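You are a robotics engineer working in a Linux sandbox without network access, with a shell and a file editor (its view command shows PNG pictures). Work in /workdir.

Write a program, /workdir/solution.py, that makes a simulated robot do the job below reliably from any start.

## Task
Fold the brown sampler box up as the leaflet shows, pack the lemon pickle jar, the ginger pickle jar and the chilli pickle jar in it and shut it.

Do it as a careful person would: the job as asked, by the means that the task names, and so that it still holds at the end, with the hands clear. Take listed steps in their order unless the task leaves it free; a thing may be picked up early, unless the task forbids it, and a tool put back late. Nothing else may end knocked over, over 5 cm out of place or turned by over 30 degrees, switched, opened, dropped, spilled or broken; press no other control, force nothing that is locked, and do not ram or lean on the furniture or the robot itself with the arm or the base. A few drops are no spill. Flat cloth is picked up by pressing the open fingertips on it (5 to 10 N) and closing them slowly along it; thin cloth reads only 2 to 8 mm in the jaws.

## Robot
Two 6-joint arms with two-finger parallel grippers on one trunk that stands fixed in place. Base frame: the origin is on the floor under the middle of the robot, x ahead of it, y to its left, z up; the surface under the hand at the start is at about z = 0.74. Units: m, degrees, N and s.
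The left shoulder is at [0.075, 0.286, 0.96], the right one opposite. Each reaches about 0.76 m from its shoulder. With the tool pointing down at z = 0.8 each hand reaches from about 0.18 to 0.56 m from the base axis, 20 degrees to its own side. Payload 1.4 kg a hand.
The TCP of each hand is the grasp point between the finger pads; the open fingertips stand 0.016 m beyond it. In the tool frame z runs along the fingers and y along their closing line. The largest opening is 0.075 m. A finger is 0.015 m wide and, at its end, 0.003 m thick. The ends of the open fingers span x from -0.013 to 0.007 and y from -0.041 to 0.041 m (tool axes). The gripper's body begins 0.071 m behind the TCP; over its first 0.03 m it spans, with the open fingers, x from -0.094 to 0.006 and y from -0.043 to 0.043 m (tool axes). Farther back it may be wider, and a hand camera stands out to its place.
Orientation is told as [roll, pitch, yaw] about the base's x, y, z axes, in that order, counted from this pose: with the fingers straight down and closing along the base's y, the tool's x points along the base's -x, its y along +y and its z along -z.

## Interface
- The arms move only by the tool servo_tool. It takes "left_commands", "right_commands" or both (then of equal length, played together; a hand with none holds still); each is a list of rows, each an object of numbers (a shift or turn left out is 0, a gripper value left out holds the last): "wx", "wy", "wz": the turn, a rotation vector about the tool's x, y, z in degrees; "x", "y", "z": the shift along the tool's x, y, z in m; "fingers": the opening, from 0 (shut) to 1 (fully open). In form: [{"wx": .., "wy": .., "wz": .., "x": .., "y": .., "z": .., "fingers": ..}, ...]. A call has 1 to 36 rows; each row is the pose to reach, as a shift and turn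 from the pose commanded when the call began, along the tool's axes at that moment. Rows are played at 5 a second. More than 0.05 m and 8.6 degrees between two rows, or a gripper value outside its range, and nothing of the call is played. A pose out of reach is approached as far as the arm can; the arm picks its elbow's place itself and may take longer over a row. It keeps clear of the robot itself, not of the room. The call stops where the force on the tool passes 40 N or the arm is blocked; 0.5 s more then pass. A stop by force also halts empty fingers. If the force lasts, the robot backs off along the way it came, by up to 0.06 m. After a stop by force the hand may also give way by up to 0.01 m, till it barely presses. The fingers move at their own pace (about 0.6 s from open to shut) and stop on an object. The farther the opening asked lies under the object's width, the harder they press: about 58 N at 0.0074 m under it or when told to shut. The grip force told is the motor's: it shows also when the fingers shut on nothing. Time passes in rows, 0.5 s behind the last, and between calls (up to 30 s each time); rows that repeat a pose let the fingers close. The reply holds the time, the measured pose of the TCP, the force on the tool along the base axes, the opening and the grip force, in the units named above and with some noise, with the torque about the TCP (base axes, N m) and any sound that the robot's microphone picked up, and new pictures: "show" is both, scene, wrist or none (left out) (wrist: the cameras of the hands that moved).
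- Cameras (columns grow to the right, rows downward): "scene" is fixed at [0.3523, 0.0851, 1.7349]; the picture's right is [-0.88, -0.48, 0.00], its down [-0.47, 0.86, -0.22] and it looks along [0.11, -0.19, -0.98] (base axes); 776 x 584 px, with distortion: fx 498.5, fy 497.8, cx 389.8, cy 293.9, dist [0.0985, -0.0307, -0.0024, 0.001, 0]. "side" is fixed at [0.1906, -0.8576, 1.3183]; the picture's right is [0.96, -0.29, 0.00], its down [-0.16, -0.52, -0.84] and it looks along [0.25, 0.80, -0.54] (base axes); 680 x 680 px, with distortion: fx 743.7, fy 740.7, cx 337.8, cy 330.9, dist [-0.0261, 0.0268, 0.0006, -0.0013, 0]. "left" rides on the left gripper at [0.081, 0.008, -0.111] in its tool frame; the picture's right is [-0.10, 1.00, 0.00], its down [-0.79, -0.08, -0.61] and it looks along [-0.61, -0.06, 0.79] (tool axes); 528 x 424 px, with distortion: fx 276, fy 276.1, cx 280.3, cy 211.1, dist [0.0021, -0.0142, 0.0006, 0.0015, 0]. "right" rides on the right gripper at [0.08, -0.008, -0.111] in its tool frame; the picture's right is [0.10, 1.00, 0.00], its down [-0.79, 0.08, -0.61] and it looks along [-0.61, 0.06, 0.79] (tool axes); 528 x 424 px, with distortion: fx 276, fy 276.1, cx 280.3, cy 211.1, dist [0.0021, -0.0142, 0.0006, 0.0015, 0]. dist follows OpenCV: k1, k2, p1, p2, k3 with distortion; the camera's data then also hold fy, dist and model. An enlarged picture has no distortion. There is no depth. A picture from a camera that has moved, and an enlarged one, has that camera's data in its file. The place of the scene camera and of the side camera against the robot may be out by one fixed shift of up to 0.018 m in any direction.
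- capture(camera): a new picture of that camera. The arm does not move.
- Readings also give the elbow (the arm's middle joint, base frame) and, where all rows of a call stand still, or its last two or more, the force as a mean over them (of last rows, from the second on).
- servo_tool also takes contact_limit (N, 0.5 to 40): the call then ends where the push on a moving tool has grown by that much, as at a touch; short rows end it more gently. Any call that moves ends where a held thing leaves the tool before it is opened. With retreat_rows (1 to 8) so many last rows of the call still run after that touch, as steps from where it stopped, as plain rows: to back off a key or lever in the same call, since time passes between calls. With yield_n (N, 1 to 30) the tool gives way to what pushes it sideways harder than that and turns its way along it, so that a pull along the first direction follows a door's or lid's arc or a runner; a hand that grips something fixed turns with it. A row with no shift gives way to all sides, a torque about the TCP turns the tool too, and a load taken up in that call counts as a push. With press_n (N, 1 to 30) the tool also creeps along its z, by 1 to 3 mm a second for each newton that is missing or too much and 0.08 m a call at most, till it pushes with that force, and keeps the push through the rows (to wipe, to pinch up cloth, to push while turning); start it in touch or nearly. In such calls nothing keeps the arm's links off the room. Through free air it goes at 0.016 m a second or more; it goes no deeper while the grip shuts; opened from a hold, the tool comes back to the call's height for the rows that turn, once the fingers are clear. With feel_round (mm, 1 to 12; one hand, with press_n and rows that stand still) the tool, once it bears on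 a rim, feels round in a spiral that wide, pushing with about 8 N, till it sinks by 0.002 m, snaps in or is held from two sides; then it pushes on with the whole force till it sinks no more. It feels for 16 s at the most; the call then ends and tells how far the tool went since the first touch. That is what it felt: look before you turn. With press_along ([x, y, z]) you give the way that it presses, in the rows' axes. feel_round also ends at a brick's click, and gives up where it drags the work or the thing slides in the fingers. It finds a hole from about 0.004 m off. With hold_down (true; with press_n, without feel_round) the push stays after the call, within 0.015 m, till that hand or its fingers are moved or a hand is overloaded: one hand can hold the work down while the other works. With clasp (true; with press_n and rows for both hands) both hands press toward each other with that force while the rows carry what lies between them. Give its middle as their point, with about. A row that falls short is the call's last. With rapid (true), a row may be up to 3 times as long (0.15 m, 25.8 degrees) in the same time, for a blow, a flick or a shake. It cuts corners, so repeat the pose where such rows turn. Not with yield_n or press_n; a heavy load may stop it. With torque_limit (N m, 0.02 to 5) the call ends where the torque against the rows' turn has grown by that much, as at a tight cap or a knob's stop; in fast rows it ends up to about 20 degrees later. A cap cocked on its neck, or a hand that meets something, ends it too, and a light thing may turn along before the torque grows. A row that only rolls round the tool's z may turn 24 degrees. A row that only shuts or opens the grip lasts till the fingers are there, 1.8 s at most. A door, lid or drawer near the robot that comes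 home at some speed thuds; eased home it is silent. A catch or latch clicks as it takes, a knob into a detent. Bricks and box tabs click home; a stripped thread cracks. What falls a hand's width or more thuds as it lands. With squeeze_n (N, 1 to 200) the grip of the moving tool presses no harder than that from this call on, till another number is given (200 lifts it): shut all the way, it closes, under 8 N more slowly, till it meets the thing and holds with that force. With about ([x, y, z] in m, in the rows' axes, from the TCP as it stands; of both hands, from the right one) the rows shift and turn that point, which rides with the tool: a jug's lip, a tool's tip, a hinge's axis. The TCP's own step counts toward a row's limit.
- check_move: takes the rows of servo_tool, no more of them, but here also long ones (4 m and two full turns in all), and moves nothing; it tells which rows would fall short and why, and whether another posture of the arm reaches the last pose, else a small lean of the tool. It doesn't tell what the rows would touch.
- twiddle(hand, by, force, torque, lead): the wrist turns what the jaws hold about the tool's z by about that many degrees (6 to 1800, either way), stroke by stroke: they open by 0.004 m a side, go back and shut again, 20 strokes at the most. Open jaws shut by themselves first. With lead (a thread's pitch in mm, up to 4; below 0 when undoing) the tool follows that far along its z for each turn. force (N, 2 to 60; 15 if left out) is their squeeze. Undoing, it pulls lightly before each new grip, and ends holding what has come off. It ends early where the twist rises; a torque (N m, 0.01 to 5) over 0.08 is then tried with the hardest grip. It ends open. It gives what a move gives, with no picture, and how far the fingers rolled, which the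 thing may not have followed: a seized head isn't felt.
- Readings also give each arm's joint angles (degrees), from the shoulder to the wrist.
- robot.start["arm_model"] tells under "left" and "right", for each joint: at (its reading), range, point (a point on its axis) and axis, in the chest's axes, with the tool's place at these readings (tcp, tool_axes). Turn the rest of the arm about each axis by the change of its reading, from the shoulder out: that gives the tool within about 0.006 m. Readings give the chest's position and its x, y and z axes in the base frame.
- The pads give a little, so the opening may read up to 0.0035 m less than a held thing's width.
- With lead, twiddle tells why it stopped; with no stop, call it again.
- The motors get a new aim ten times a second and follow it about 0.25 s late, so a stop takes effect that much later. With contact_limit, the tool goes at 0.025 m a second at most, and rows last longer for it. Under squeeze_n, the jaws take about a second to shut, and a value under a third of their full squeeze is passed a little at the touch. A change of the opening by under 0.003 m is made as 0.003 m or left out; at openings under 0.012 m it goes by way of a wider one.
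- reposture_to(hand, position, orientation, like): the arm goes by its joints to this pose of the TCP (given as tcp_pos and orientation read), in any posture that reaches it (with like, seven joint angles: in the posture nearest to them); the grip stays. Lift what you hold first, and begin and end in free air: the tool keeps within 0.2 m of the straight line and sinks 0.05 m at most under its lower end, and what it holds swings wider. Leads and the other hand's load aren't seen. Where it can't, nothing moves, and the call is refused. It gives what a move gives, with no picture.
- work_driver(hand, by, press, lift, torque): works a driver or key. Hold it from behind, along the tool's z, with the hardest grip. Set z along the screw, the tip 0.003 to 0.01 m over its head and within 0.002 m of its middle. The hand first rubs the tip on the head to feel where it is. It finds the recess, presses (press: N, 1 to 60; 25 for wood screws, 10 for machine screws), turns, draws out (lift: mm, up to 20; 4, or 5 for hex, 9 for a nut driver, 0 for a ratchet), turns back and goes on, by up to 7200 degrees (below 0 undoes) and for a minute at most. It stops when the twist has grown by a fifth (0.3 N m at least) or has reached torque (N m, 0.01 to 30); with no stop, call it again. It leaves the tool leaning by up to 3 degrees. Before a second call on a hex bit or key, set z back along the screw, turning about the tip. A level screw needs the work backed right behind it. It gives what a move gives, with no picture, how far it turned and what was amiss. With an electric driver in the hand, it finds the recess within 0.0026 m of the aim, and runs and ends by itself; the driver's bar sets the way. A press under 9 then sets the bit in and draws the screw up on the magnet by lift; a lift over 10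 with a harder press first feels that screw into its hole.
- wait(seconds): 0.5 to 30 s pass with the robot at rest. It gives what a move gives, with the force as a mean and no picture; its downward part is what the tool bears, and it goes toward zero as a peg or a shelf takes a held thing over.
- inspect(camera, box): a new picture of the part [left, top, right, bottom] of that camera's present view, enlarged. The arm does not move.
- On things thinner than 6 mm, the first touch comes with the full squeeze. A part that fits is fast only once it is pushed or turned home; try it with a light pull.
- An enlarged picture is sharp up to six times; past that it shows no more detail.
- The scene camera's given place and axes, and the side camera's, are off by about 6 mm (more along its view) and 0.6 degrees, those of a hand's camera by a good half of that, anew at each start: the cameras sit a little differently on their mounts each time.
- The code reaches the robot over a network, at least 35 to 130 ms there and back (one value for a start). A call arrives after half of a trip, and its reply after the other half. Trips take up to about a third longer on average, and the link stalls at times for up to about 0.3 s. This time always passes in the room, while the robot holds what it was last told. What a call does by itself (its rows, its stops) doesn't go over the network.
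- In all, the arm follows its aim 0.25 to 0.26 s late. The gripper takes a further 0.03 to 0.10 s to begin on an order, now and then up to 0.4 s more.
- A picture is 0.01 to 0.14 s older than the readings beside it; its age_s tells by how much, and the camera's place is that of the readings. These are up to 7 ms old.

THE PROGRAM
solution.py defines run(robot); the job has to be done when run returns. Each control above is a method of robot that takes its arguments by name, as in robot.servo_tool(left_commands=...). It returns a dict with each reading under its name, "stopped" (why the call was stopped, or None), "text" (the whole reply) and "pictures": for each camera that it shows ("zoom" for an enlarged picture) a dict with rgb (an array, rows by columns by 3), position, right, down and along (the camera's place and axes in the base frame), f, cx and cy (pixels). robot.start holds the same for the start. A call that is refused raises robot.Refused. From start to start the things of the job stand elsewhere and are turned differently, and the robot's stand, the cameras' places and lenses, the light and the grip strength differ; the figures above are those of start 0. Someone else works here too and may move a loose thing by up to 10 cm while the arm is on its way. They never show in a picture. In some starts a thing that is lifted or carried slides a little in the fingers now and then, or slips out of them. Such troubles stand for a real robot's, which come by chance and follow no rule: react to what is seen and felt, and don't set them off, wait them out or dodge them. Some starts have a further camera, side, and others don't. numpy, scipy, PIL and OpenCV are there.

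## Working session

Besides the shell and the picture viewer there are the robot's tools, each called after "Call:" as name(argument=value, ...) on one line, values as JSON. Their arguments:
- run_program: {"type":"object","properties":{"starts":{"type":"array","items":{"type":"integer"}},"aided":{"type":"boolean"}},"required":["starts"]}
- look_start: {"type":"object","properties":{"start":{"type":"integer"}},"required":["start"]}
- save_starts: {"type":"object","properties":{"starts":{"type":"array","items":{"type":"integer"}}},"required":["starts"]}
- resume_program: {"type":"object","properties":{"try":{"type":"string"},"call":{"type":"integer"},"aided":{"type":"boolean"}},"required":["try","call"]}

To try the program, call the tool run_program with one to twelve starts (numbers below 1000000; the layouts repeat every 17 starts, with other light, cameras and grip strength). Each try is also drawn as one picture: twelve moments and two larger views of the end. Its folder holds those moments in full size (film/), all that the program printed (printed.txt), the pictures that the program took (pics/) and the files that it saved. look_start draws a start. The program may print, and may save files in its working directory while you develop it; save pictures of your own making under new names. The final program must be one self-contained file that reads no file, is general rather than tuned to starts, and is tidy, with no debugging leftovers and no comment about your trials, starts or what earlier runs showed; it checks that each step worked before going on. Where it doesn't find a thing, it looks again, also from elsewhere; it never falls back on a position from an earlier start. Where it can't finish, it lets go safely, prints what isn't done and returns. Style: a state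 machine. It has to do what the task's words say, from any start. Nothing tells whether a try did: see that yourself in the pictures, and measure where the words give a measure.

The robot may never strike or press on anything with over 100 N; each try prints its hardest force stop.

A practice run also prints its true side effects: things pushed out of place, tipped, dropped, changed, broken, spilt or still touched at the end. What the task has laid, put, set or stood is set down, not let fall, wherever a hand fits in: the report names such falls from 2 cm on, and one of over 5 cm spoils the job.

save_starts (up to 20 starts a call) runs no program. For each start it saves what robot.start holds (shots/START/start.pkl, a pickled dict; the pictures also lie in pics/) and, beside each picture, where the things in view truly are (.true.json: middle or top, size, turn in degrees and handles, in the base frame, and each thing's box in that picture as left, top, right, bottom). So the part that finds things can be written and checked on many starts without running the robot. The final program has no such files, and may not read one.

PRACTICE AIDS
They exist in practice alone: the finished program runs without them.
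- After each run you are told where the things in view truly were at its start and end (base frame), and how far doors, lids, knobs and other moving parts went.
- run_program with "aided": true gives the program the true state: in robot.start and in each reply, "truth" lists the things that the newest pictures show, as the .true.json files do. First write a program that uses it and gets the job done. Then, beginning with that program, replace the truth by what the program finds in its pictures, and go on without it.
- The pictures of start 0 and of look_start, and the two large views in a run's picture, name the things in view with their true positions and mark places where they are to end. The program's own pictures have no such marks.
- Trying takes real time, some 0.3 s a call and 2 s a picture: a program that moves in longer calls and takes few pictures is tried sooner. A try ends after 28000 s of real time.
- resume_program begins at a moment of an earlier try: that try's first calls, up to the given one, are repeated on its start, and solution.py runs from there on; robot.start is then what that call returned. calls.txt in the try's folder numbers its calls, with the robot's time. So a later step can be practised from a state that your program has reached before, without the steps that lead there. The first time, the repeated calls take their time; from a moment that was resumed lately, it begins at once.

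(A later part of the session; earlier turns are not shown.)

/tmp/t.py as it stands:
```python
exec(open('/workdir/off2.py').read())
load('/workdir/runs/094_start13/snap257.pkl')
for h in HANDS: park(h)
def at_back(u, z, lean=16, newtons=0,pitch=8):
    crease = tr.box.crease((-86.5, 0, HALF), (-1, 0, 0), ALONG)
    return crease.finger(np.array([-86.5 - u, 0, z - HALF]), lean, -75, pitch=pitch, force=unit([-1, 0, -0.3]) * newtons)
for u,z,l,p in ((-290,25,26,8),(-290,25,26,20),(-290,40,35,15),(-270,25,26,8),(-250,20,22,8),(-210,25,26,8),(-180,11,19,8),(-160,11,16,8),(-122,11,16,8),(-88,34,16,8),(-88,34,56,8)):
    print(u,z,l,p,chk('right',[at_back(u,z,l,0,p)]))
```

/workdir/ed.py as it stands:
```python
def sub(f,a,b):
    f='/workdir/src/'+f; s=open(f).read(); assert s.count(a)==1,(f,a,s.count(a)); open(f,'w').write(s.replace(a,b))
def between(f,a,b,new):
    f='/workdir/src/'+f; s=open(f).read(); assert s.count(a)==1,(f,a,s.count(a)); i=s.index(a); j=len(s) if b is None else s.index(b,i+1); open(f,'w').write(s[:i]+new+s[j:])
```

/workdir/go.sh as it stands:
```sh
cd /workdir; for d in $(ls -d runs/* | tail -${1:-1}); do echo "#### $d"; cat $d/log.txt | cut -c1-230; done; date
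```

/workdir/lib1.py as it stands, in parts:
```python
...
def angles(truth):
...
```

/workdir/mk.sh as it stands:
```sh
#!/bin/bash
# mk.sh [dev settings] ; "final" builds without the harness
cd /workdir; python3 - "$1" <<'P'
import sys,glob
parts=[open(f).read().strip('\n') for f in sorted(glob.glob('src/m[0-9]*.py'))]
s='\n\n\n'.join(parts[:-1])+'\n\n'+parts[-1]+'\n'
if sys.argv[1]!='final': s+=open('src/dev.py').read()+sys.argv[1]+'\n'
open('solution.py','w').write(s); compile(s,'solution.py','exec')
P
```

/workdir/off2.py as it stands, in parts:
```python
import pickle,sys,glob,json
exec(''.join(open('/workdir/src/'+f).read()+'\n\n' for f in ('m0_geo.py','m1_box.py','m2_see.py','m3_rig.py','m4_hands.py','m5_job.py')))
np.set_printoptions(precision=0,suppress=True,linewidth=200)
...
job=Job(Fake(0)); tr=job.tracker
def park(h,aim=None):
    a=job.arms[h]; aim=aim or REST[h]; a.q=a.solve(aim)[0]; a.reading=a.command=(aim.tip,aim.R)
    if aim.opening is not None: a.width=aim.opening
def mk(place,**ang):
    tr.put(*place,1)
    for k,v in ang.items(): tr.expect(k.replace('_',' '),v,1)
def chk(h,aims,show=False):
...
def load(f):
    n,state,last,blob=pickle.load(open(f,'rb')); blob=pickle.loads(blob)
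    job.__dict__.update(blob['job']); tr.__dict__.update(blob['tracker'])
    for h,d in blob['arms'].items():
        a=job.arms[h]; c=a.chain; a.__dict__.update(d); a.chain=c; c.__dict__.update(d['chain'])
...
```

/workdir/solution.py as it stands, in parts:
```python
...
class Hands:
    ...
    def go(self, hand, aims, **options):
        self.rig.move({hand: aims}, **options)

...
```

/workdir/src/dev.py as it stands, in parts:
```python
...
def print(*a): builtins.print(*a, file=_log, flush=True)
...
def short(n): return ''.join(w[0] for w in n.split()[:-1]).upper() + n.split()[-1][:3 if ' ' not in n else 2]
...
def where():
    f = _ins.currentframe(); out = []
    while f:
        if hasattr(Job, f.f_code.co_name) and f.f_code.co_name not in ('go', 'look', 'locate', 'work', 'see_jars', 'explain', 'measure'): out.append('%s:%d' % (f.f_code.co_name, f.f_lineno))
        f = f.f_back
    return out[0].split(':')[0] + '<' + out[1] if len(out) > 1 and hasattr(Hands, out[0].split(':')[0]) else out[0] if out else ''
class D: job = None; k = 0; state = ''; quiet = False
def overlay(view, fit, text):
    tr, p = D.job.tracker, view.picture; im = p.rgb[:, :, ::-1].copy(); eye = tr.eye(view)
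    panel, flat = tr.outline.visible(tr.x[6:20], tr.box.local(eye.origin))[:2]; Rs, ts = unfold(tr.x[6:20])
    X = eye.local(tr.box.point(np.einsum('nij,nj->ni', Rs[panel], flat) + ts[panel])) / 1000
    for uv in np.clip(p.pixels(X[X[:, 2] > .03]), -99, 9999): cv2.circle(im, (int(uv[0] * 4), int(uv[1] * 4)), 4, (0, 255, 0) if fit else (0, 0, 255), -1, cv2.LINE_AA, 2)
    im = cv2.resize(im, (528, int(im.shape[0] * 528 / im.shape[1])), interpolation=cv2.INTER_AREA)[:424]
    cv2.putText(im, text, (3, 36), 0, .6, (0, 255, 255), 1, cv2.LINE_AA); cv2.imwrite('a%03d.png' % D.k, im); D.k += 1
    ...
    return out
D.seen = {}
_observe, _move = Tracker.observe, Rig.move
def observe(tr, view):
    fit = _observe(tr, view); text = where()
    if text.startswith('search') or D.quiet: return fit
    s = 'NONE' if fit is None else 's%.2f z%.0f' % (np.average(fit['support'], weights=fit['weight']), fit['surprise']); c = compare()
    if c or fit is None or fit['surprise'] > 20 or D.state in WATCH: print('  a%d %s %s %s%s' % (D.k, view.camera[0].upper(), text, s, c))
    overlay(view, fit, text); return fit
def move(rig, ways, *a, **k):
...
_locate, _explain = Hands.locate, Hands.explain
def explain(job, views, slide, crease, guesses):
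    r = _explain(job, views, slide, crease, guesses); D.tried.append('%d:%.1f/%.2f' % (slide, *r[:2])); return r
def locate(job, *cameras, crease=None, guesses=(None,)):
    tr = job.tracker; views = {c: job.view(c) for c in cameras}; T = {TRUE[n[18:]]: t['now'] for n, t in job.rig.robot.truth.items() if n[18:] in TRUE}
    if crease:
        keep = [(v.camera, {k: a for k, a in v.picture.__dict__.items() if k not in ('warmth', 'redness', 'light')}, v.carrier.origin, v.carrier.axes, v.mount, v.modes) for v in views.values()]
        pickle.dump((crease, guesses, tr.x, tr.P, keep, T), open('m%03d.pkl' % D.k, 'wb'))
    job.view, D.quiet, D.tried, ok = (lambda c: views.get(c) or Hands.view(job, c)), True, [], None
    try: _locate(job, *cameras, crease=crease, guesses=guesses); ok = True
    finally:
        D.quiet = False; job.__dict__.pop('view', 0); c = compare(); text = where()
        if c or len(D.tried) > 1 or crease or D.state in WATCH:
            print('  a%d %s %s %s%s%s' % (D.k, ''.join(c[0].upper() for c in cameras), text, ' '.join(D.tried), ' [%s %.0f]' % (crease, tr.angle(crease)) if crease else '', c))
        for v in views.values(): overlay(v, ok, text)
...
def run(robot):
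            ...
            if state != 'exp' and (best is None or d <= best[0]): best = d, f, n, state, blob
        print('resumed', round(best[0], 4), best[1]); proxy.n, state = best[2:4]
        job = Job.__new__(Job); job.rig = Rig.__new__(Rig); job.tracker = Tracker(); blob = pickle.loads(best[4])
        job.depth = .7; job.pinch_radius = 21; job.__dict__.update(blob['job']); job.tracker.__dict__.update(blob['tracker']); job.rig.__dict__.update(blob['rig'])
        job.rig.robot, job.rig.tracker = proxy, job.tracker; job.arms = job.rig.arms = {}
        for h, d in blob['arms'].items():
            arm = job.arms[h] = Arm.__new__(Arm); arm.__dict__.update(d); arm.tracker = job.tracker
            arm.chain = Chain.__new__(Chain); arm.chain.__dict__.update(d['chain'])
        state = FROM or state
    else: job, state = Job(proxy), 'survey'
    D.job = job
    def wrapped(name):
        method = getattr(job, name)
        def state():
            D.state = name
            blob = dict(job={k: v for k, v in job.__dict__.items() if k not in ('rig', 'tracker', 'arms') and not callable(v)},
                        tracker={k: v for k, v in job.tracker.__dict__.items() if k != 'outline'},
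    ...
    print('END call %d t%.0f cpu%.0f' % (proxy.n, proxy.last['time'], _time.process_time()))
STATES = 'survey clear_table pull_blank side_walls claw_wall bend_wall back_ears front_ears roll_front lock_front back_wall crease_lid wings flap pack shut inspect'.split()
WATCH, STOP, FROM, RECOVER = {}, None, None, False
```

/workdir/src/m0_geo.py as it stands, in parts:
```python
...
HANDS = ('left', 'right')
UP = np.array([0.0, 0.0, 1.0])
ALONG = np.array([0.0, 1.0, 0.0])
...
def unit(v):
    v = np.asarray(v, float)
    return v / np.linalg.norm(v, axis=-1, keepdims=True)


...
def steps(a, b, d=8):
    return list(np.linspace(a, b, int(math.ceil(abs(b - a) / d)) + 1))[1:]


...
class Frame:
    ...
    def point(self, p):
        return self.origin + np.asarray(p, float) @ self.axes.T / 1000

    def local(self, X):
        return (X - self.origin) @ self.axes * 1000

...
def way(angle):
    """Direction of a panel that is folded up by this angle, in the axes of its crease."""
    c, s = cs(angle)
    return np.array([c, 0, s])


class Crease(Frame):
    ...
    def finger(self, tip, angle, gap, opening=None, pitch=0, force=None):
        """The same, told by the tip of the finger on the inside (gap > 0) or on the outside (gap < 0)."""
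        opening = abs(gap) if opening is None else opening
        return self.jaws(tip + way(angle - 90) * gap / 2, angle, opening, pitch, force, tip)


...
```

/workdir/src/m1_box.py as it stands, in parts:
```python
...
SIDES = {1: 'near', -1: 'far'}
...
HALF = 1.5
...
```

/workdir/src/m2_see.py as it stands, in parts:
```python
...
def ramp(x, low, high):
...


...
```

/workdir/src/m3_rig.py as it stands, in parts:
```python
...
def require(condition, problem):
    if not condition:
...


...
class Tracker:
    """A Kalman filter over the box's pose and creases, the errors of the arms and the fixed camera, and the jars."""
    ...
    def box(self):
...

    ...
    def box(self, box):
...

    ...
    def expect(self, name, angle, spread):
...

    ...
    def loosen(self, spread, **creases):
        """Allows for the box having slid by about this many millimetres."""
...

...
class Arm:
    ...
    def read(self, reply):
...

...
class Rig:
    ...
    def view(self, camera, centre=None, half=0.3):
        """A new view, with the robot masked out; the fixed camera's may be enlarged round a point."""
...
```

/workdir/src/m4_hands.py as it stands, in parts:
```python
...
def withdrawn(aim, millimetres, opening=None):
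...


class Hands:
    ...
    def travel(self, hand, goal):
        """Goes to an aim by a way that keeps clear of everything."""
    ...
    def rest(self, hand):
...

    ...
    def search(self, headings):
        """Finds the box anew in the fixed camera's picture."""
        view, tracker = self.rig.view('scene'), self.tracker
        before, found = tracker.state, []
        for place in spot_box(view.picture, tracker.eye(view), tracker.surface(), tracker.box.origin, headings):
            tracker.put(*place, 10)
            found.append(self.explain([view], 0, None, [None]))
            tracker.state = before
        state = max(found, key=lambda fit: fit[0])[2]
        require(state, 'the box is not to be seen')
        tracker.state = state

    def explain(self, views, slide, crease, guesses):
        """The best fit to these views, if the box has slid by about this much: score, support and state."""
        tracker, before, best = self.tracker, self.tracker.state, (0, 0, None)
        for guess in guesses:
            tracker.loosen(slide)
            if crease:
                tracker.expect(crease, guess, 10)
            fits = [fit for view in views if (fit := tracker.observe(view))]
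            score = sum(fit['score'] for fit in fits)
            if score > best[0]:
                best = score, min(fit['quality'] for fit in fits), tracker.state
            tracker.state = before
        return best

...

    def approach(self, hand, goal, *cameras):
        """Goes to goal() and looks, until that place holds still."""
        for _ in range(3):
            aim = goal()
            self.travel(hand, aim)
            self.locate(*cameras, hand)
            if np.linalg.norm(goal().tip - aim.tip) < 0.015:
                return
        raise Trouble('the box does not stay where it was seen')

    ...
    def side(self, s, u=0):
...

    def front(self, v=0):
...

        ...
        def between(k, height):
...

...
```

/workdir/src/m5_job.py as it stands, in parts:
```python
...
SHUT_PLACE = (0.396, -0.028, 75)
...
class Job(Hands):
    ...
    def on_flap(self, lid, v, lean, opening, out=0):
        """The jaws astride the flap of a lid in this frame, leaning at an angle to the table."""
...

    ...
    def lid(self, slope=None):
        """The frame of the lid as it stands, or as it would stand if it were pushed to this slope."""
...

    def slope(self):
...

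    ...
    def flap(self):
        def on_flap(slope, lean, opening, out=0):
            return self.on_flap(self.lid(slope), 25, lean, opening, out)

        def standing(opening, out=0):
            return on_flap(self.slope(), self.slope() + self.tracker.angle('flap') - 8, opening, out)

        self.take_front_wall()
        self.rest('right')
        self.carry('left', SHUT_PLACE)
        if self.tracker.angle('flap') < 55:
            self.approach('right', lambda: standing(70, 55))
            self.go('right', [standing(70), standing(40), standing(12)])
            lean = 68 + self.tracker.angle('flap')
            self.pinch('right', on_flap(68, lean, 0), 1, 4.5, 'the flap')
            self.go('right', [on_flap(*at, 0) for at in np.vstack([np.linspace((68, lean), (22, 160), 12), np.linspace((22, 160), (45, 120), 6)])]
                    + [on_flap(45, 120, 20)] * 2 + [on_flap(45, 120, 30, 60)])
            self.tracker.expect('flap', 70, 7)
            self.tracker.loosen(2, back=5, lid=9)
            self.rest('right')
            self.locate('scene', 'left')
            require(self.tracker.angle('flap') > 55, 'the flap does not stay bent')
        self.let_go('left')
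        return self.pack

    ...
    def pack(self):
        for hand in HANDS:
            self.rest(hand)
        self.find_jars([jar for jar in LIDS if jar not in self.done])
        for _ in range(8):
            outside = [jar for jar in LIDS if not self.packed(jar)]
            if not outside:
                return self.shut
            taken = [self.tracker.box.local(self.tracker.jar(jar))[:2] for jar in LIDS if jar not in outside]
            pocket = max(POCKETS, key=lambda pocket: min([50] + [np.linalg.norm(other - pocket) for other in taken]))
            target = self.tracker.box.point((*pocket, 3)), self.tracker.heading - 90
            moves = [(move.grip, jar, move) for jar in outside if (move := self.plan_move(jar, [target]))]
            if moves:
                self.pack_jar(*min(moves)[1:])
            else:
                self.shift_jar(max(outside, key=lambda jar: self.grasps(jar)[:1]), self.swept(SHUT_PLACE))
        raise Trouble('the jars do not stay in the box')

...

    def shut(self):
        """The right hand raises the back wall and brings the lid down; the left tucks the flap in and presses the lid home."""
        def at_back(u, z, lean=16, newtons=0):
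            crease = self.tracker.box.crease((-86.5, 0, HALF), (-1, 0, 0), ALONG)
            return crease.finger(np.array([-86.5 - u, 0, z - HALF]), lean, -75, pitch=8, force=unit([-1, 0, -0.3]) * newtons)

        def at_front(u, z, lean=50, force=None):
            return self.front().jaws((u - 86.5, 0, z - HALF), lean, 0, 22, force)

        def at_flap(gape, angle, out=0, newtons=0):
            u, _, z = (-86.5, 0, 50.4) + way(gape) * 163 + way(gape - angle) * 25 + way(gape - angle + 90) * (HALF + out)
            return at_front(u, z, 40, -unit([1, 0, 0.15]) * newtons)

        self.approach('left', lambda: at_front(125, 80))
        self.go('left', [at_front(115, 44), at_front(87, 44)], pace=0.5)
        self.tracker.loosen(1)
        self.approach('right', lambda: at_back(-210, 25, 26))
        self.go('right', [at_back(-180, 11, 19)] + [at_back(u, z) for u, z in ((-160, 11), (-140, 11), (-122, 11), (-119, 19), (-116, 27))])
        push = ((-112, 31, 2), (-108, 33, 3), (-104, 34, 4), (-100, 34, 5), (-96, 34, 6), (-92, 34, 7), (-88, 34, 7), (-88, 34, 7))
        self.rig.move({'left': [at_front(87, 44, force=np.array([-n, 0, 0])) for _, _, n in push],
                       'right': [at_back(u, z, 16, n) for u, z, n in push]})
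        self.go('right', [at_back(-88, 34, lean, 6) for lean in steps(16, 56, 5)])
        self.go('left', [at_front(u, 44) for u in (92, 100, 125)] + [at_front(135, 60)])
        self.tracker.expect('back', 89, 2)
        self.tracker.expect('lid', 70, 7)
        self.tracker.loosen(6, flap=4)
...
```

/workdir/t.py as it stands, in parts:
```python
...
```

```bash
cd /workdir && cat >> /tmp/t.py <<'E'
print()
mk(SHUT_PLACE,back=17,lid=51)
for s,l in ((22,160),(45,120),(55,125),(60,130),(68,135),(75,140)):
    a=job.on_flap(job.lid(s),25,l,30); print(s,l,chk('right',[a,withdrawn(a,60)]))
mk(SHUT_PLACE,back=10,lid=42)
for u,z,l,p in ((-290,40,35,15),(-275,40,35,14),(-260,36,33,12),(-240,30,29,10)):
    print(u,z,l,p,chk('right',[at_back(u,z,l,0,p)]))
E
python3 /tmp/t.py | tail -10
```

```text
22 160 (0, {'table': 54, 'wall': 264, 'jar': 222, 'leaflet': 105, 'chest': 2, 'card': -30, 'arm': 200}, array([ 46.,  54.,  98.,  88., 139.,  73.]))
45 120 (19, {'table': 132, 'wall': 359, 'jar': 382, 'leaflet': 163, 'chest': 52, 'card': -9, 'arm': 266}, array([ 38.,   4., 114.,  69., 125.,  48.]))
55 125 (8, {'table': 150, 'wall': 324, 'jar': 359, 'leaflet': 185, 'chest': 69, 'card': -11, 'arm': 224}, array([ 42.,  13., 102.,  80., 127.,  54.]))
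60 130 (0, {'table': 156, 'wall': 299, 'jar': 335, 'leaflet': 194, 'chest': 74, 'card': -5, 'arm': 193}, array([ 45.,  21.,  94.,  88., 129.,  59.]))
68 135 (-10, {'table': 166, 'wall': 262, 'jar': 309, 'leaflet': 208, 'chest': 83, 'card': 5, 'arm': 148}, array([ 48.,  31.,  81.,  98., 129.,  64.]))
75 140 (-20, {'table': 171, 'wall': 224, 'jar': 283, 'leaflet': 219, 'chest': 87, 'card': 6, 'arm': 107}, array([ 50.,  41.,  69., 108., 130.,  68.]))
-290 40 35 15 (30, {'table': 37, 'wall': 495, 'jar': 422, 'leaflet': 17, 'chest': 10, 'card': 25, 'arm': 509}, array([-34.,  24., 137.,  19.,  32., -13.]))
-275 40 35 14 (30, {'table': 37, 'wall': 482, 'jar': 410, 'leaflet': 23, 'chest': 15, 'card': 13, 'arm': 496}, array([-30.,  23., 139.,  15.,  32.,  -8.]))
-260 36 33 12 (29, {'table': 33, 'wall': 471, 'jar': 400, 'leaflet': 18, 'chest': 21, 'card': 5, 'arm': 486}, array([-28.,  25., 138.,  14.,  31.,  -6.]))
-240 30 29 10 (25, {'table': 26, 'wall': 457, 'jar': 388, 'leaflet': 9, 'chest': 28, 'card': -3, 'arm': 474}, array([-25.,  30., 137.,  10.,  27.,  -4.]))
```

```bash
cd /workdir && cat > /tmp/e.py <<'E'
exec(open('/workdir/ed.py').read())
sub('m5_job.py','np.linspace((22, 160), (45, 120), 6)])]\n                    + [on_flap(45, 120, 20)] * 2 + [on_flap(45, 120, 30, 60)])','np.linspace((22, 160), (54, 123), 6)])]\n                    + [on_flap(54, 123, 20)] * 2 + [on_flap(54, 123, 30, 60)])')
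sub('m5_job.py','''        def at_back(u, z, lean=16, newtons=0):''','''        def at_back(u, z, lean=16, newtons=0, pitch=8):''')
sub('m5_job.py','lean, -75, pitch=8, force','lean, -75, pitch=pitch, force')
sub('m5_job.py','''        self.approach('right', lambda: at_back(-210, 25, 26))
        self.go('right', [at_back(-180, 11, 19)]''','''        low = ramp(self.slope(), 72, 46)
        self.approach('right', lambda: at_back(-210 - 80 * low, 25 + 15 * low, 26 + 9 * low, 0, 8 + 7 * low))
        self.go('right', [at_back(-210, 25, 26), at_back(-180, 11, 19)]''')
E
python3 /tmp/e.py; ./mk.sh "WATCH={'shut':'side'}"
```

```text
(no output)
```

Call:
resume_program(try="094_start13", call=257, aided=true)

```text
start 13: the program ran to its end; ended at 554 s after 36 calls; force stops 0; side effects: sampler front is still touched; picture: runs/095_start13/film.png
truly, at the start (base frame, m): brown sampler box middle [0.503, -0.16, 0.741], turned 155.0 degrees; lemon pickle jar middle [0.582, 0.055, 0.76], turned 112.0 degrees; brown sampler box inside top [0.503, -0.162, 0.743], turned 155.0 degrees; ginger pickle jar middle [0.44, 0.176, 0.76], turned 132.0 degrees; chilli pickle jar middle [0.687, -0.004, 0.76], turned 164.0 degrees; brown sampler box right side middle [0.407, -0.116, 0.741], turned to 0.0 degrees (shut 90.0, open 0.0); brown sampler box right back ear middle [0.361, -0.217, 0.741], turned to 0.0 degrees (shut 90.0, open 0.0); brown sampler box right front ear middle [0.454, -0.014, 0.741], turned to -0.0 degrees (shut 90.0, open 0.0); brown sampler box right lid wing middle [0.324, -0.32, 0.741], turned to 0.0 degrees (shut 90.0, open 0.0); brown sampler box back wall middle [0.457, -0.261, 0.741], turned to -0.0 degrees (shut 90.0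, open 0.0); brown sampler box inner wall middle [0.573, -0.009, 0.741], turned to 0.0 degrees (shut 90.0, open 0.0); brown sampler box wall top middle [0.561, -0.034, 0.741], turned to -0.0 degrees (shut 90.0, open 0.0); brown sampler box lid middle [0.413, -0.358, 0.741], turned to 0.0 degrees (shut 90.0, open 0.0); brown sampler box front wall middle [0.55, -0.059, 0.741], turned to -0.0 degrees (shut 90.0, open 0.0); brown sampler box left side middle [0.6, -0.205, 0.741], turned to 0.0 degrees (shut 90.0, open 0.0); brown sampler box left back ear middle [0.553, -0.305, 0.741], turned to 0.0 degrees (shut 90.0, open 0.0)
truly, at the end (base frame, m): brown sampler box middle [0.396, -0.036, 0.741], turned 165.0 degrees; lemon pickle jar middle [0.376, -0.064, 0.763], turned 96.0 degrees; brown sampler box inside top [0.395, -0.038, 0.743], turned 165.0 degrees; ginger pickle jar middle [0.417, -0.014, 0.763], turned 134.0 degrees; chilli pickle jar middle [0.43, -0.077, 0.763], turned 174.0 degrees; brown sampler box wall top middle [0.418, 0.045, 0.791], turned to 75.3 degrees (shut 90.0, open 0.0); brown sampler box front wall middle [0.418, 0.048, 0.766], turned to 89.6 degrees (shut 90.0, open 0.0); brown sampler box inner wall middle [0.417, 0.041, 0.768], turned to 103.6 degrees (shut 90.0, open 0.0); brown sampler box left front ear middle [0.469, 0.031, 0.767], turned to 89.6 degrees (shut 90.0, open 0.0); brown sampler box right side middle [0.317, -0.015, 0.766], turned to 88.6 degrees (shut 90.0, open 0.0); brown sampler box left side middle [0.475, -0.057, 0.766], turned to 88.6 degrees (shut 90.0, open 0.0); brown sampler box lid flap middle [0.332, -0.271, 0.88], turned to 67.1 degrees (shut 90.0, open 0.0); brown sampler box right back ear middle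 [0.321, -0.103, 0.767], turned to 88.4 degrees (shut 90.0, open 0.0); brown sampler box left back ear middle [0.427, -0.131, 0.767], turned to 88.6 degrees (shut 90.0, open 0.0); brown sampler box back wall middle [0.367, -0.143, 0.744], turned to 6.4 degrees (shut 90.0, open 0.0); brown sampler box lid middle [0.345, -0.223, 0.804], turned to 38.2 degrees (shut 90.0, open 0.0)
truly, parts that move: brown sampler box right side turns from 90 (shut) to 0 (open) degrees: 0 at the start, 0 to 88.7 on the way, 88.6 at the end; brown sampler box right back ear turns from 90 (shut) to 0 (open) degrees: 0 at the start, 0 to 88.5 on the way, 88.4 at the end; brown sampler box right front ear turns from 90 (shut) to 0 (open) degrees: -0 at the start, -0 to 89.9 on the way, 89.6 at the end; brown sampler box right lid wing turns from 90 (shut) to 0 (open) degrees: 0 at the start, 0 to 172 on the way, 94.8 at the end; brown sampler box back wall turns from 90 (shut) to 0 (open) degrees: -0 at the start, -0 to 26.1 on the way, 6.4 at the end; brown sampler box inner wall turns from 90 (shut) to 0 (open) degrees: 0 at the start, 0 to 104.1 on the way, 103.6 at the end; brown sampler box wall top turns from 90 (shut) to 0 (open) degrees: -0 at the start, -0 to 76.7 on the way, 75.3 at the end; brown sampler box lid turns from 90 (shut) to 0 (open) degrees: 0 at the start, 0 to 58.3 on the way, 38.2 at the end
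```

```bash
/workdir/go.sh
```

```text
#### runs/095_start13
resumed 0.0007 /workdir/runs/094_start13/snap257.pkl
== pack call 257 t482 cpu1
  a0 S find_jars<pack:1722 s0.91 z5 fro=90-2 top=75-1 inn=104-3 bac=6+4 lid=38-3 fla=67+8 Fwi=95-1 Nwa=89+4 NFea=90-3 NBea=88+0 Nwi=95+2 box(396 -35 75 t0) err(2 5 -0.5)
  a1 L look_out<pick:1234 s0.89 z4 top=75-4 inn=104+1 Fwa=89-0 FBea=89-3
  a3 L pack_jar:1741 s0.87 z8 fro=90+2
  a4 S pack_jar:1741 s0.91 z10 fro=90-2
  a6 L pick<pack_jar:1738 NONE
  a7 L pack_jar:1741 s0.83 z6 top=75-7 inn=104+4
  a8 S pack_jar:1741 s0.94 z1 NBea=88-3
  a10 L pick<pack_jar:1738 NONE
  a11 L pack_jar:1741 s0.85 z9 Nwi=95+4
== shut call 289 t546 cpu12
  a13 L approach<shut:1757 0:3.3/0.96
 File "solution.py", line 1818, in work
    state = state()
  File "solution.py", line 1946, in state
    try: return method()
                ~~~~~~^^
  File "solution.py", line 1758, in shut
    self.go('left', [at_front(115, 44), at_front(87, 44)], pace=0.5)
    ~~~~~~~^^^^^^^^^^^^^^^^^^^^^^^^^^^^^^^^^^^^^^^^^^^^^^^^^^^^^^^^^
  File "solution.py", line 1006, in go
    self.rig.move({hand: aims}, **options)
    ~~~~~~~~~~~~~^^^^^^^^^^^^^^^^^^^^^^^^^
  File "solution.py", line 1897, in move
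    overlay(rig.view(cam, B.point((-40, 0, 30)), .2), None, where()); extra += compare()
            ~~~~~~~~^^^^^^^^^^^^^^^^^^^^^^^^^^^^^^^^
  File "solution.py", line 899, in view
    eye = self.tracker.eye(view)
  File "solution.py", line 721, in eye
    return view.eye(view.modes @ self.x[self.SOURCE[view.camera]])
                                        ~~~~~~~~~~~^^^^^^^^^^^^^
KeyError: 'side'

END call 293 t554 cpu13
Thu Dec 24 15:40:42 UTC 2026
```

```bash
cd /workdir && python3 - <<'E'
s=open('/workdir/src/dev.py').read()
s=s.replace("overlay(rig.view(cam, B.point((-40, 0, 30)), .2), None, where())","overlay(rig.view(cam, None if cam == 'side' else B.point((-40, 0, 30)), .2), None, where())")
s=s.replace("D.seen = {}","D.seen = {}; Tracker.SOURCE['side'] = slice(20, 26)")
open('/workdir/src/dev.py','w').write(s)
E
./mk.sh "WATCH={'shut':'side'}"
```

```text
(no output)
```

Call:
resume_program(try="095_start13", call=289, aided=true)

```text
start 13: the program ran to its end; ended at 584 s after 29 calls; force stops 0; side effects: none; picture: runs/096_start13/film.png
truly, at the start (base frame, m): brown sampler box middle [0.503, -0.16, 0.741], turned 155.0 degrees; lemon pickle jar middle [0.582, 0.055, 0.76], turned 112.0 degrees; brown sampler box inside top [0.503, -0.162, 0.743], turned 155.0 degrees; ginger pickle jar middle [0.44, 0.176, 0.76], turned 132.0 degrees; chilli pickle jar middle [0.687, -0.004, 0.76], turned 164.0 degrees; brown sampler box right side middle [0.407, -0.116, 0.741], turned to 0.0 degrees (shut 90.0, open 0.0); brown sampler box right back ear middle [0.361, -0.217, 0.741], turned to 0.0 degrees (shut 90.0, open 0.0); brown sampler box right front ear middle [0.454, -0.014, 0.741], turned to -0.0 degrees (shut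 90.0, open 0.0); brown sampler box right lid wing middle [0.324, -0.32, 0.741], turned to 0.0 degrees (shut 90.0, open 0.0); brown sampler box back wall middle [0.457, -0.261, 0.741], turned to -0.0 degrees (shut 90.0, open 0.0); brown sampler box inner wall middle [0.573, -0.009, 0.741], turned to 0.0 degrees (shut 90.0, open 0.0); brown sampler box wall top middle [0.561, -0.034, 0.741], turned to -0.0 degrees (shut 90.0, open 0.0); brown sampler box lid middle [0.413, -0.358, 0.741], turned to 0.0 degrees (shut 90.0, open 0.0); brown sampler box front wall middle [0.55, -0.059, 0.741], turned to -0.0 degrees (shut 90.0, open 0.0); brown sampler box left side middle [0.6, -0.205, 0.741], turned to 0.0 degrees (shut 90.0, open 0.0); brown sampler box left back ear middle [0.553, -0.305, 0.741], turned to 0.0 degrees (shut 90.0, open 0.0)
truly, at the end (base frame, m): brown sampler box middle [0.399, -0.032, 0.741], turned 167.0 degrees; lemon pickle jar middle [0.381, -0.06, 0.763], turned 99.0 degrees; brown sampler box inside top [0.399, -0.034, 0.743], turned 167.0 degrees; ginger pickle jar middle [0.42, -0.003, 0.763], turned 136.0 degrees; chilli pickle jar middle [0.435, -0.071, 0.763], turned 177.0 degrees; brown sampler box wall top middle [0.418, 0.049, 0.791], turned to 75.3 degrees (shut 90.0, open 0.0); brown sampler box front wall middle [0.418, 0.052, 0.766], turned to 89.6 degrees (shut 90.0, open 0.0); brown sampler box inner wall middle [0.417, 0.046, 0.768], turned to 103.6 degrees (shut 90.0, open 0.0); brown sampler box lid flap middle [0.382, -0.108, 0.95], turned to -54.3 degrees (shut 90.0, open 0.0); brown sampler box lid middle [0.379, -0.122, 0.857], turned to 58.2 degrees (shut 90.0, open 0.0); brown sampler box right side middle [0.32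, -0.014, 0.766], turned to 89.6 degrees (shut 90.0, open 0.0); brown sampler box right lid wing middle [0.309, -0.087, 0.854], turned to 93.2 degrees (shut 90.0, open 0.0); brown sampler box back wall middle [0.377, -0.132, 0.76], turned to 50.3 degrees (shut 90.0, open 0.0); brown sampler box left lid wing middle [0.458, -0.12, 0.854], turned to 93.2 degrees (shut 90.0, open 0.0); brown sampler box right back ear middle [0.328, -0.102, 0.766], turned to 88.3 degrees (shut 90.0, open 0.0); brown sampler box left back ear middle [0.434, -0.126, 0.766], turned to 88.4 degrees (shut 90.0, open 0.0)
truly, parts that move: brown sampler box right side turns from 90 (shut) to 0 (open) degrees: 0 at the start, 0 to 89.6 on the way, 89.6 at the end; brown sampler box right back ear turns from 90 (shut) to 0 (open) degrees: 0 at the start, 0 to 90.3 on the way, 88.3 at the end; brown sampler box right front ear turns from 90 (shut) to 0 (open) degrees: -0 at the start, -0 to 89.6 on the way, 89.6 at the end; brown sampler box right lid wing turns from 90 (shut) to 0 (open) degrees: 0 at the start, 0 to 94.8 on the way, 93.2 at the end; brown sampler box back wall turns from 90 (shut) to 0 (open) degrees: -0 at the start, -0 to 90.5 on the way, 50.3 at the end; brown sampler box inner wall turns from 90 (shut) to 0 (open) degrees: 0 at the start, 0 to 103.6 on the way, 103.6 at the end; brown sampler box wall top turns from 90 (shut) to 0 (open) degrees: -0 at the start, -0 to 75.4 on the way, 75.3 at the end; brown sampler box lid turns from 90 (shut) to 0 (open) degrees: 0 at the start, 0 to 95.1 on the way, 58.2 at the end
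```

```bash
/workdir/go.sh
```

```text
#### runs/096_start13
resumed 0.0014 /workdir/runs/095_start13/snap289.pkl
== shut call 289 t546 cpu1
  a0 L approach<shut:1757 0:11.2/0.87 fro=90-1 top=75-11 inn=104+7 bac=6+3 lid=38-2 fla=67+6 Fwa=89+0 FFea=90-6 FBea=89-2 Nwa=89+2 NBea=88-2 box(396 -35 75 t0) err(1 5 -0.5)
    shut:1758 l tip[90. -2. 42.] F[ 2. -4. -1.] w0.0 g31 a1
  a2 R approach<shut:1761 0:11.0/0.99 fla=67+1 Fwi=95-1 Nwi=95+4
    shut:1762 r tip[-106.    1.   62.] F[-1. -1. -1.] w74.9 g0 a3 bac=42-33 lid=74-38
    shut:1764 l tip[85.  0. 44.] F[6. 2. 0.] w0.0 g30 a4 bac=90-81 lid=58-22 box(394 -39 76 t0) err(2 9 -1.5)
    shut:1764 r tip[-78.   2.  70.] F[-12.  -0.   4.] w74.9 g0 a5
    shut:1766 r tip[-56.   1.  55.] F[-8.  4.  1.] w75.0 g0 a6 lid=70-35
    shut:1767 l tip[136.   2.  56.] F[ 1. -0. -3.] w0.0 g31 a7 bac=85-76 box(400 -27 75 t0) err(-4 -3 -0.5)
  a8 LS shut:1771 0:25.1/0.82 fro=90+1 bac=85+2 lid=70-1 err(-0 4 0.2)
    shut:1774 l tip[67.  3. 61.] F[0. 3. 2.] w0.0 g30 a10 fla=76-8
    shut:1777 r tip[-34.  -3.  60.] F[-6.  2.  9.] w75.0 g0 a11 bac=90-4 lid=67+2 fla=116-48 box(407 -7 76 t0) err(-7 -16 -0.8)
    shut:1778 l tip[80. -2. 49.] F[ 6. -1. 16.] w0.0 g30 a12 bac=88-1 lid=95-26 fla=-108+176 Fwi=93+1 box(405 -24 76 t0) err(-5 1 -0.8)
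    shut:1780 l tip[130.  -0. 129.] F[-1. -6. -1.] w0.0 g31 a13 bac=62+25 lid=58+11 fla=-54+122 box(399 -32 77 t0) err(1 9 -1.8)
    shut:1780 r tip[-109.   -0.   96.] F[ 2. -4. -1.] w74.9 g0 a14
== inspect call 315 t578 cpu4
  a15 S inspect:1789 0:10.8/0.59 15:10.7/0.59 top=75-14 bac=50+44 lid=58+22 fla=-54+143 err(2 4 0.2)
END call 318 t584 cpu5
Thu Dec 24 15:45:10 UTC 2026
```

```bash
cd /workdir/runs/096_start13 && python3 - <<'E'
import cv2,glob,numpy as np
fs=sorted(glob.glob('pics/*side.png')); print(fs)
T=[cv2.resize(cv2.imread(f)[170:480,230:560],(396,372)) for f in fs[1:]]
while len(T)%4: T.append(T[0]*0)
cv2.imwrite('/workdir/v/a.png',np.vstack([np.hstack(T[i:i+4]) for i in range(0,len(T),4)]))
E
```

```text
['pics/349_side.png', 'pics/353_side.png', 'pics/355_side.png', 'pics/356_side.png', 'pics/358_side.png', 'pics/360_side.png', 'pics/364_side.png', 'pics/366_side.png', 'pics/369_side.png', 'pics/371_side.png', 'pics/372_side.png']
```

View /workdir/v/a.png

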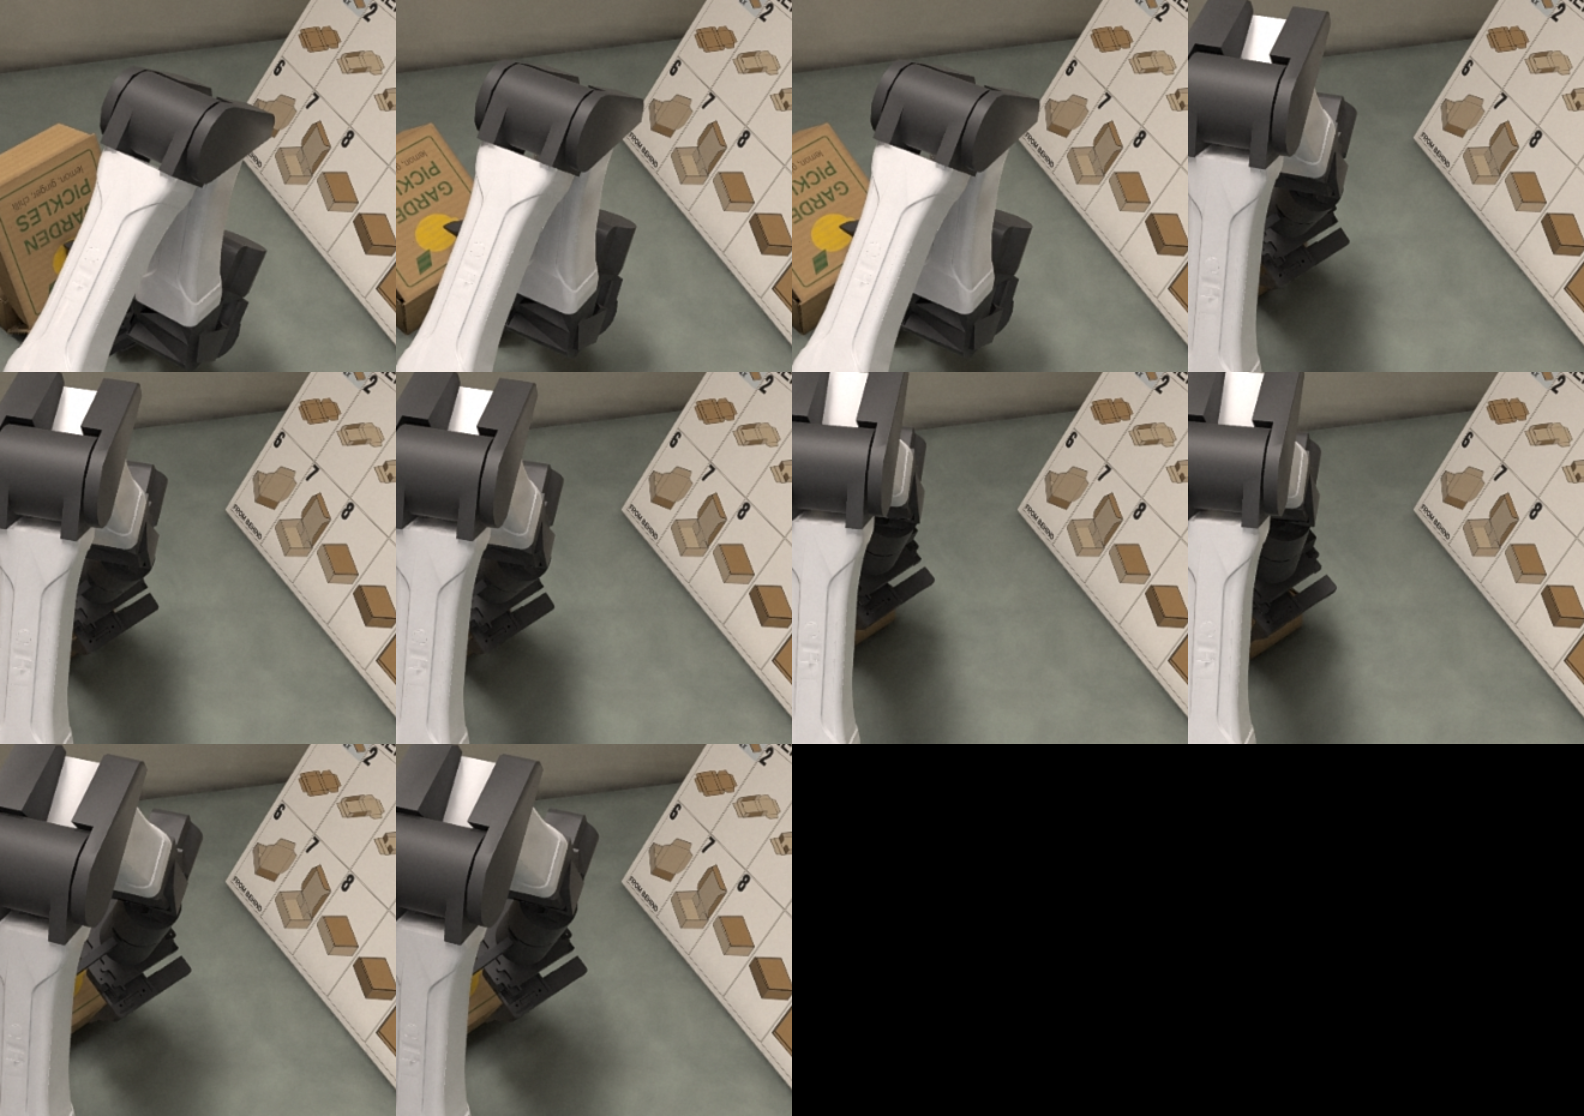

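```bash
cd /workdir && cat > /tmp/e.py <<'E'
exec(open('/workdir/ed.py').read())
between('m4_hands.py','    def explain(self','    def approach(self','''    def explain(self, views, slide, guesses=({},)):
        """The best fit to these views, if the box has slid by about this much: score, support and state."""
        tracker, before, best = self.tracker, self.tracker.state, (0, 0, None)
        for guess in guesses:
            tracker.loosen(slide)
            for crease, angle in guess.items():
                tracker.expect(crease, angle, 9)
            fits = [fit for view in views if (fit := tracker.observe(view))]
            score = sum(fit['score'] for fit in fits)
            if score > best[0]:
                best = score, min(fit['quality'] for fit in fits), tracker.state
            tracker.state = before
        return best

    def locate(self, *cameras, guesses=({},)):
        """Looks at the box with these cameras, and searches for it if they do not show it where it was.
        Of several guesses at the angles of its creases, the one that leads to the best fit is taken."""
        views = [self.view(camera) for camera in cameras]
        score, quality, state = self.explain(views, 0, guesses)
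        if quality < 0.66:
            slid = self.explain(views, 15, guesses)
            if slid[0] > 1.3 * score + 0.5 and slid[1] > 0.6:
                state = slid[2]
        if state is None:
            if 'scene' not in cameras:
                return self.locate('scene', *cameras, guesses=guesses)
            self.search(self.tracker.heading + np.arange(-40, 41, 5))
            state = self.explain(views, 0, guesses)[2]
        self.tracker.state = state or self.tracker.state

    def measure(self, crease, angles, *cameras):
        """The angle of a crease that has been worked and should now be near one of these angles."""
        self.locate(*cameras, guesses=[{crease: angle} for angle in angles])
        return self.tracker.angle(crease)

''')
sub('m4_hands.py','self.explain([view], 0, None, [None])','self.explain([view], 0)')
between('m5_job.py','    def shut(self):',None,'''    def at_back(self, u, z, lean=16, newtons=0, pitch=8):
        """The right hand behind the box, wide open, told by its lower fingertip."""
        crease = self.tracker.box.crease((-86.5, 0, HALF), (-1, 0, 0), ALONG)
        return crease.finger(np.array([-86.5 - u, 0, z - HALF]), lean, -75, pitch=pitch, force=unit([-1, 0, -0.3]) * newtons)

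    def at_front(self, u, z, lean=50, gap=0, force=None):
        """The left hand before the box, told by its upper fingertip."""
        return self.front().finger(np.array([u - 86.5, 0, z - HALF]), lean, gap, pitch=22, force=force)

    def lower_lid(self):
        """One right finger raises the back wall and the other brings the lid down, until the wings are in the tray.
        The left fingers keep the box from sliding away."""
        self.approach('left', lambda: self.at_front(125, 80))
        self.go('left', [self.at_front(115, 44), self.at_front(87, 44)], pace=0.5)
        self.tracker.loosen(1)
        low = ramp(self.slope(), 72, 46)
        self.approach('right', lambda: self.at_back(-210 - 80 * low, 25 + 15 * low, 26 + 9 * low, 0, 8 + 7 * low))
        self.go('right', [self.at_back(-210, 25, 26), self.at_back(-180, 11, 19)]
                + [self.at_back(u, z) for u, z in ((-160, 11), (-140, 11), (-122, 11), (-119, 19), (-116, 27))])
        push = ((-112, 31, 2), (-108, 33, 3), (-104, 34, 4), (-100, 34, 5), (-96, 34, 6), (-92, 34, 7), (-88, 34, 7), (-88, 34, 7))
        self.rig.move({'left': [self.at_front(87, 44, force=np.array([-n, 0, 0])) for _, _, n in push],
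                       'right': [self.at_back(u, z, 16, n) for u, z, n in push]})
        self.go('right', [self.at_back(-88, 34, lean, 6) for lean in steps(16, 56, 5)])
        self.go('left', [self.at_front(u, 44) for u in (92, 100, 125)] + [self.at_front(135, 60)])
        self.tracker.loosen(6, flap=4)
        self.locate('left', 'scene', guesses=[dict(back=86, lid=70), dict(back=70, lid=65)])
        require(self.slope() > 148 and min(self.tracker.angle(SIDES[s] + ' wing') for s in SIDES) > 75, 'the wings did not go in')
        return self.tuck_flap

    def tuck_flap(self):
        """The left hand straddles the lid's front edge: one finger holds the flap in while the other presses the lid down."""
        def astride(gape, flap, clear=0):
            edge = (-86.5, 0, HALF) + way(180 - back) * 48.9 + way(gape) * 163
            upper = edge - way(gape) * 22 + way(gape + 90) * (HALF + clear)
            lower = edge + way(gape - flap) * 24 + way(gape - flap + 90) * (HALF + clear)
            u, _, z = upper - lower
            return self.at_front(upper[0], upper[2], math.degrees(math.atan2(-u, z)), math.hypot(u, z))

        back, gape, flap = self.tracker.angle('back'), 180 - self.slope(), self.tracker.angle('flap')
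        self.go('left', [self.at_front(135, 90), withdrawn(astride(gape, flap, 12), 45), astride(gape, flap, 12), astride(gape, flap, 3)]
                + [astride(*angles) for angles in np.linspace((gape, flap), (20, 116), 8)] + [astride(angle, 116) for angle in (20, 18, 16, 14, 12, 10.5)])
        self.go('left', [self.at_front(52, 77, 68, 45), self.at_front(54, 74, 76, 60)] + [self.at_front(56, z, 76, 60) for z in (68, 62, 56, 53)]
                + [self.at_front(56, 53, 76, 60, -UP * 8)] * 3)
        self.rig.move({'left': [self.at_front(56, 80, 76, 60), self.at_front(120, 120, 60, 60)],
                       'right': [withdrawn(self.arms['right'].pose, millimetres) for millimetres in (20, 80)]})
        return self.inspect

    def inspect(self):
        self.rest('right')
        self.travel('left', self.at_front(170, 75, 50, 60))
        self.tracker.loosen(4)
        self.locate('left', 'scene', guesses=[dict(back=back, lid=lid, flap=flap) for back, lid, flap in ((88, 92, 88), (85, 75, 75), (50, 58, 70))])
        self.rest('left')
        require(self.slope() > 174, 'the lid does not stay shut')
        return None
''')
sub('m5_job.py','return self.shut\n','return self.lower_lid\n')
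s=open('/workdir/src/dev.py').read()
s=s.replace("pack shut inspect","pack lower_lid tuck_flap inspect").replace("def explain(job, views, slide, crease, guesses):\n    r = _explain(job, views, slide, crease, guesses)","def explain(job, views, slide, guesses=({},)):\n    r = _explain(job, views, slide, guesses)")
a=s.index("def locate(job"); b=s.index("    job.view, D.quiet")
s=s[:a]+"def locate(job, *cameras, guesses=({},)):\n    tr = job.tracker; views = {c: job.view(c) for c in cameras}; crease = list(guesses[0])\n"+s[b:]
s=s.replace("_locate(job, *cameras, crease=crease, guesses=guesses)","_locate(job, *cameras, guesses=guesses)").replace("' [%s %.0f]' % (crease, tr.angle(crease)) if crease else ''","''.join(' [%s %.0f]' % (short(n), tr.angle(n)) for n in crease)")
s=s.replace("state = FROM or state","state = FROM or {'shut': 'lower_lid'}.get(state, state)")
open('/workdir/src/dev.py','w').write(s)
E
python3 /tmp/e.py; cat > /tmp/t.py <<'E'
exec(open('/workdir/off2.py').read())
load('/workdir/runs/096_start13/snap289.pkl')
for h in HANDS: park(h)
park('right',job.at_back(-88,34,56))
mk((.401,-.023,75),back=85,lid=70,flap=67)
def go(h,aims,**k): print(h,chk(h,aims)[:2]); print([ (tr.box.local(a.tip)[::2].round().tolist(),round(a.opening or 0)) for a in aims])
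job.go=go; job.rig.move=lambda w:[go(h,a) for h,a in w.items()]
job.tuck_flap()
go('left',[job.at_front(170,75,50,60)])
E
python3 /tmp/t.py;  ./mk.sh "WATCH={'lower_lid':'','tuck_flap':'hand'}"
```

```text
left (46, {'table': 40, 'wall': 20, 'jar': 35, 'leaflet': 217, 'chest': 123, 'card': -6, 'arm': 51})
[([135.0, 90.0], 0), ([65.0, 159.0], 53), ([58.0, 118.0], 53), ([56.0, 110.0], 43), ([56.0, 108.0], 40), ([56.0, 105.0], 39), ([55.0, 102.0], 37), ([55.0, 99.0], 35), ([54.0, 97.0], 33), ([53.0, 95.0], 31), ([52.0, 93.0], 29), ([51.0, 91.0], 27), ([51.0, 91.0], 27), ([53.0, 86.0], 27), ([54.0, 81.0], 27), ([55.0, 76.0], 27), ([56.0, 71.0], 27), ([56.0, 67.0], 27)]
left (65, {'table': 27, 'wall': 120, 'jar': 19, 'leaflet': 214, 'chest': 115, 'card': -13, 'arm': 71})
[([73.0, 69.0], 45), ([83.0, 67.0], 60), ([85.0, 61.0], 60), ([85.0, 55.0], 60), ([85.0, 49.0], 60), ([85.0, 46.0], 60), ([85.0, 46.0], 60), ([85.0, 46.0], 60), ([85.0, 46.0], 60)]
left (61, {'table': 62, 'wall': 35, 'jar': 42, 'leaflet': 230, 'chest': 124, 'card': -9, 'arm': 75})
[([85.0, 73.0], 60), ([146.0, 105.0], 60)]
right (46, {'table': 66, 'wall': 325, 'jar': 28, 'leaflet': 133, 'chest': 86, 'card': 5, 'arm': 318})
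[([-70.0, 68.0], 0), ([-101.0, 119.0], 0)]
left (48, {'table': 31, 'wall': -36, 'jar': 132, 'leaflet': 271, 'chest': 161, 'card': 38, 'arm': 198})
[([193.0, 56.0], 60)]
```

```bash
cd /workdir && cat > /tmp/e.py <<'E'
exec(open('/workdir/ed.py').read())
sub('m5_job.py',"        self.travel('left', self.at_front(170, 75, 50, 60))\n","")
E
python3 /tmp/e.py; ./mk.sh "WATCH={'lower_lid':'','tuck_flap':'hand'}"
```

```text
(no output)
```

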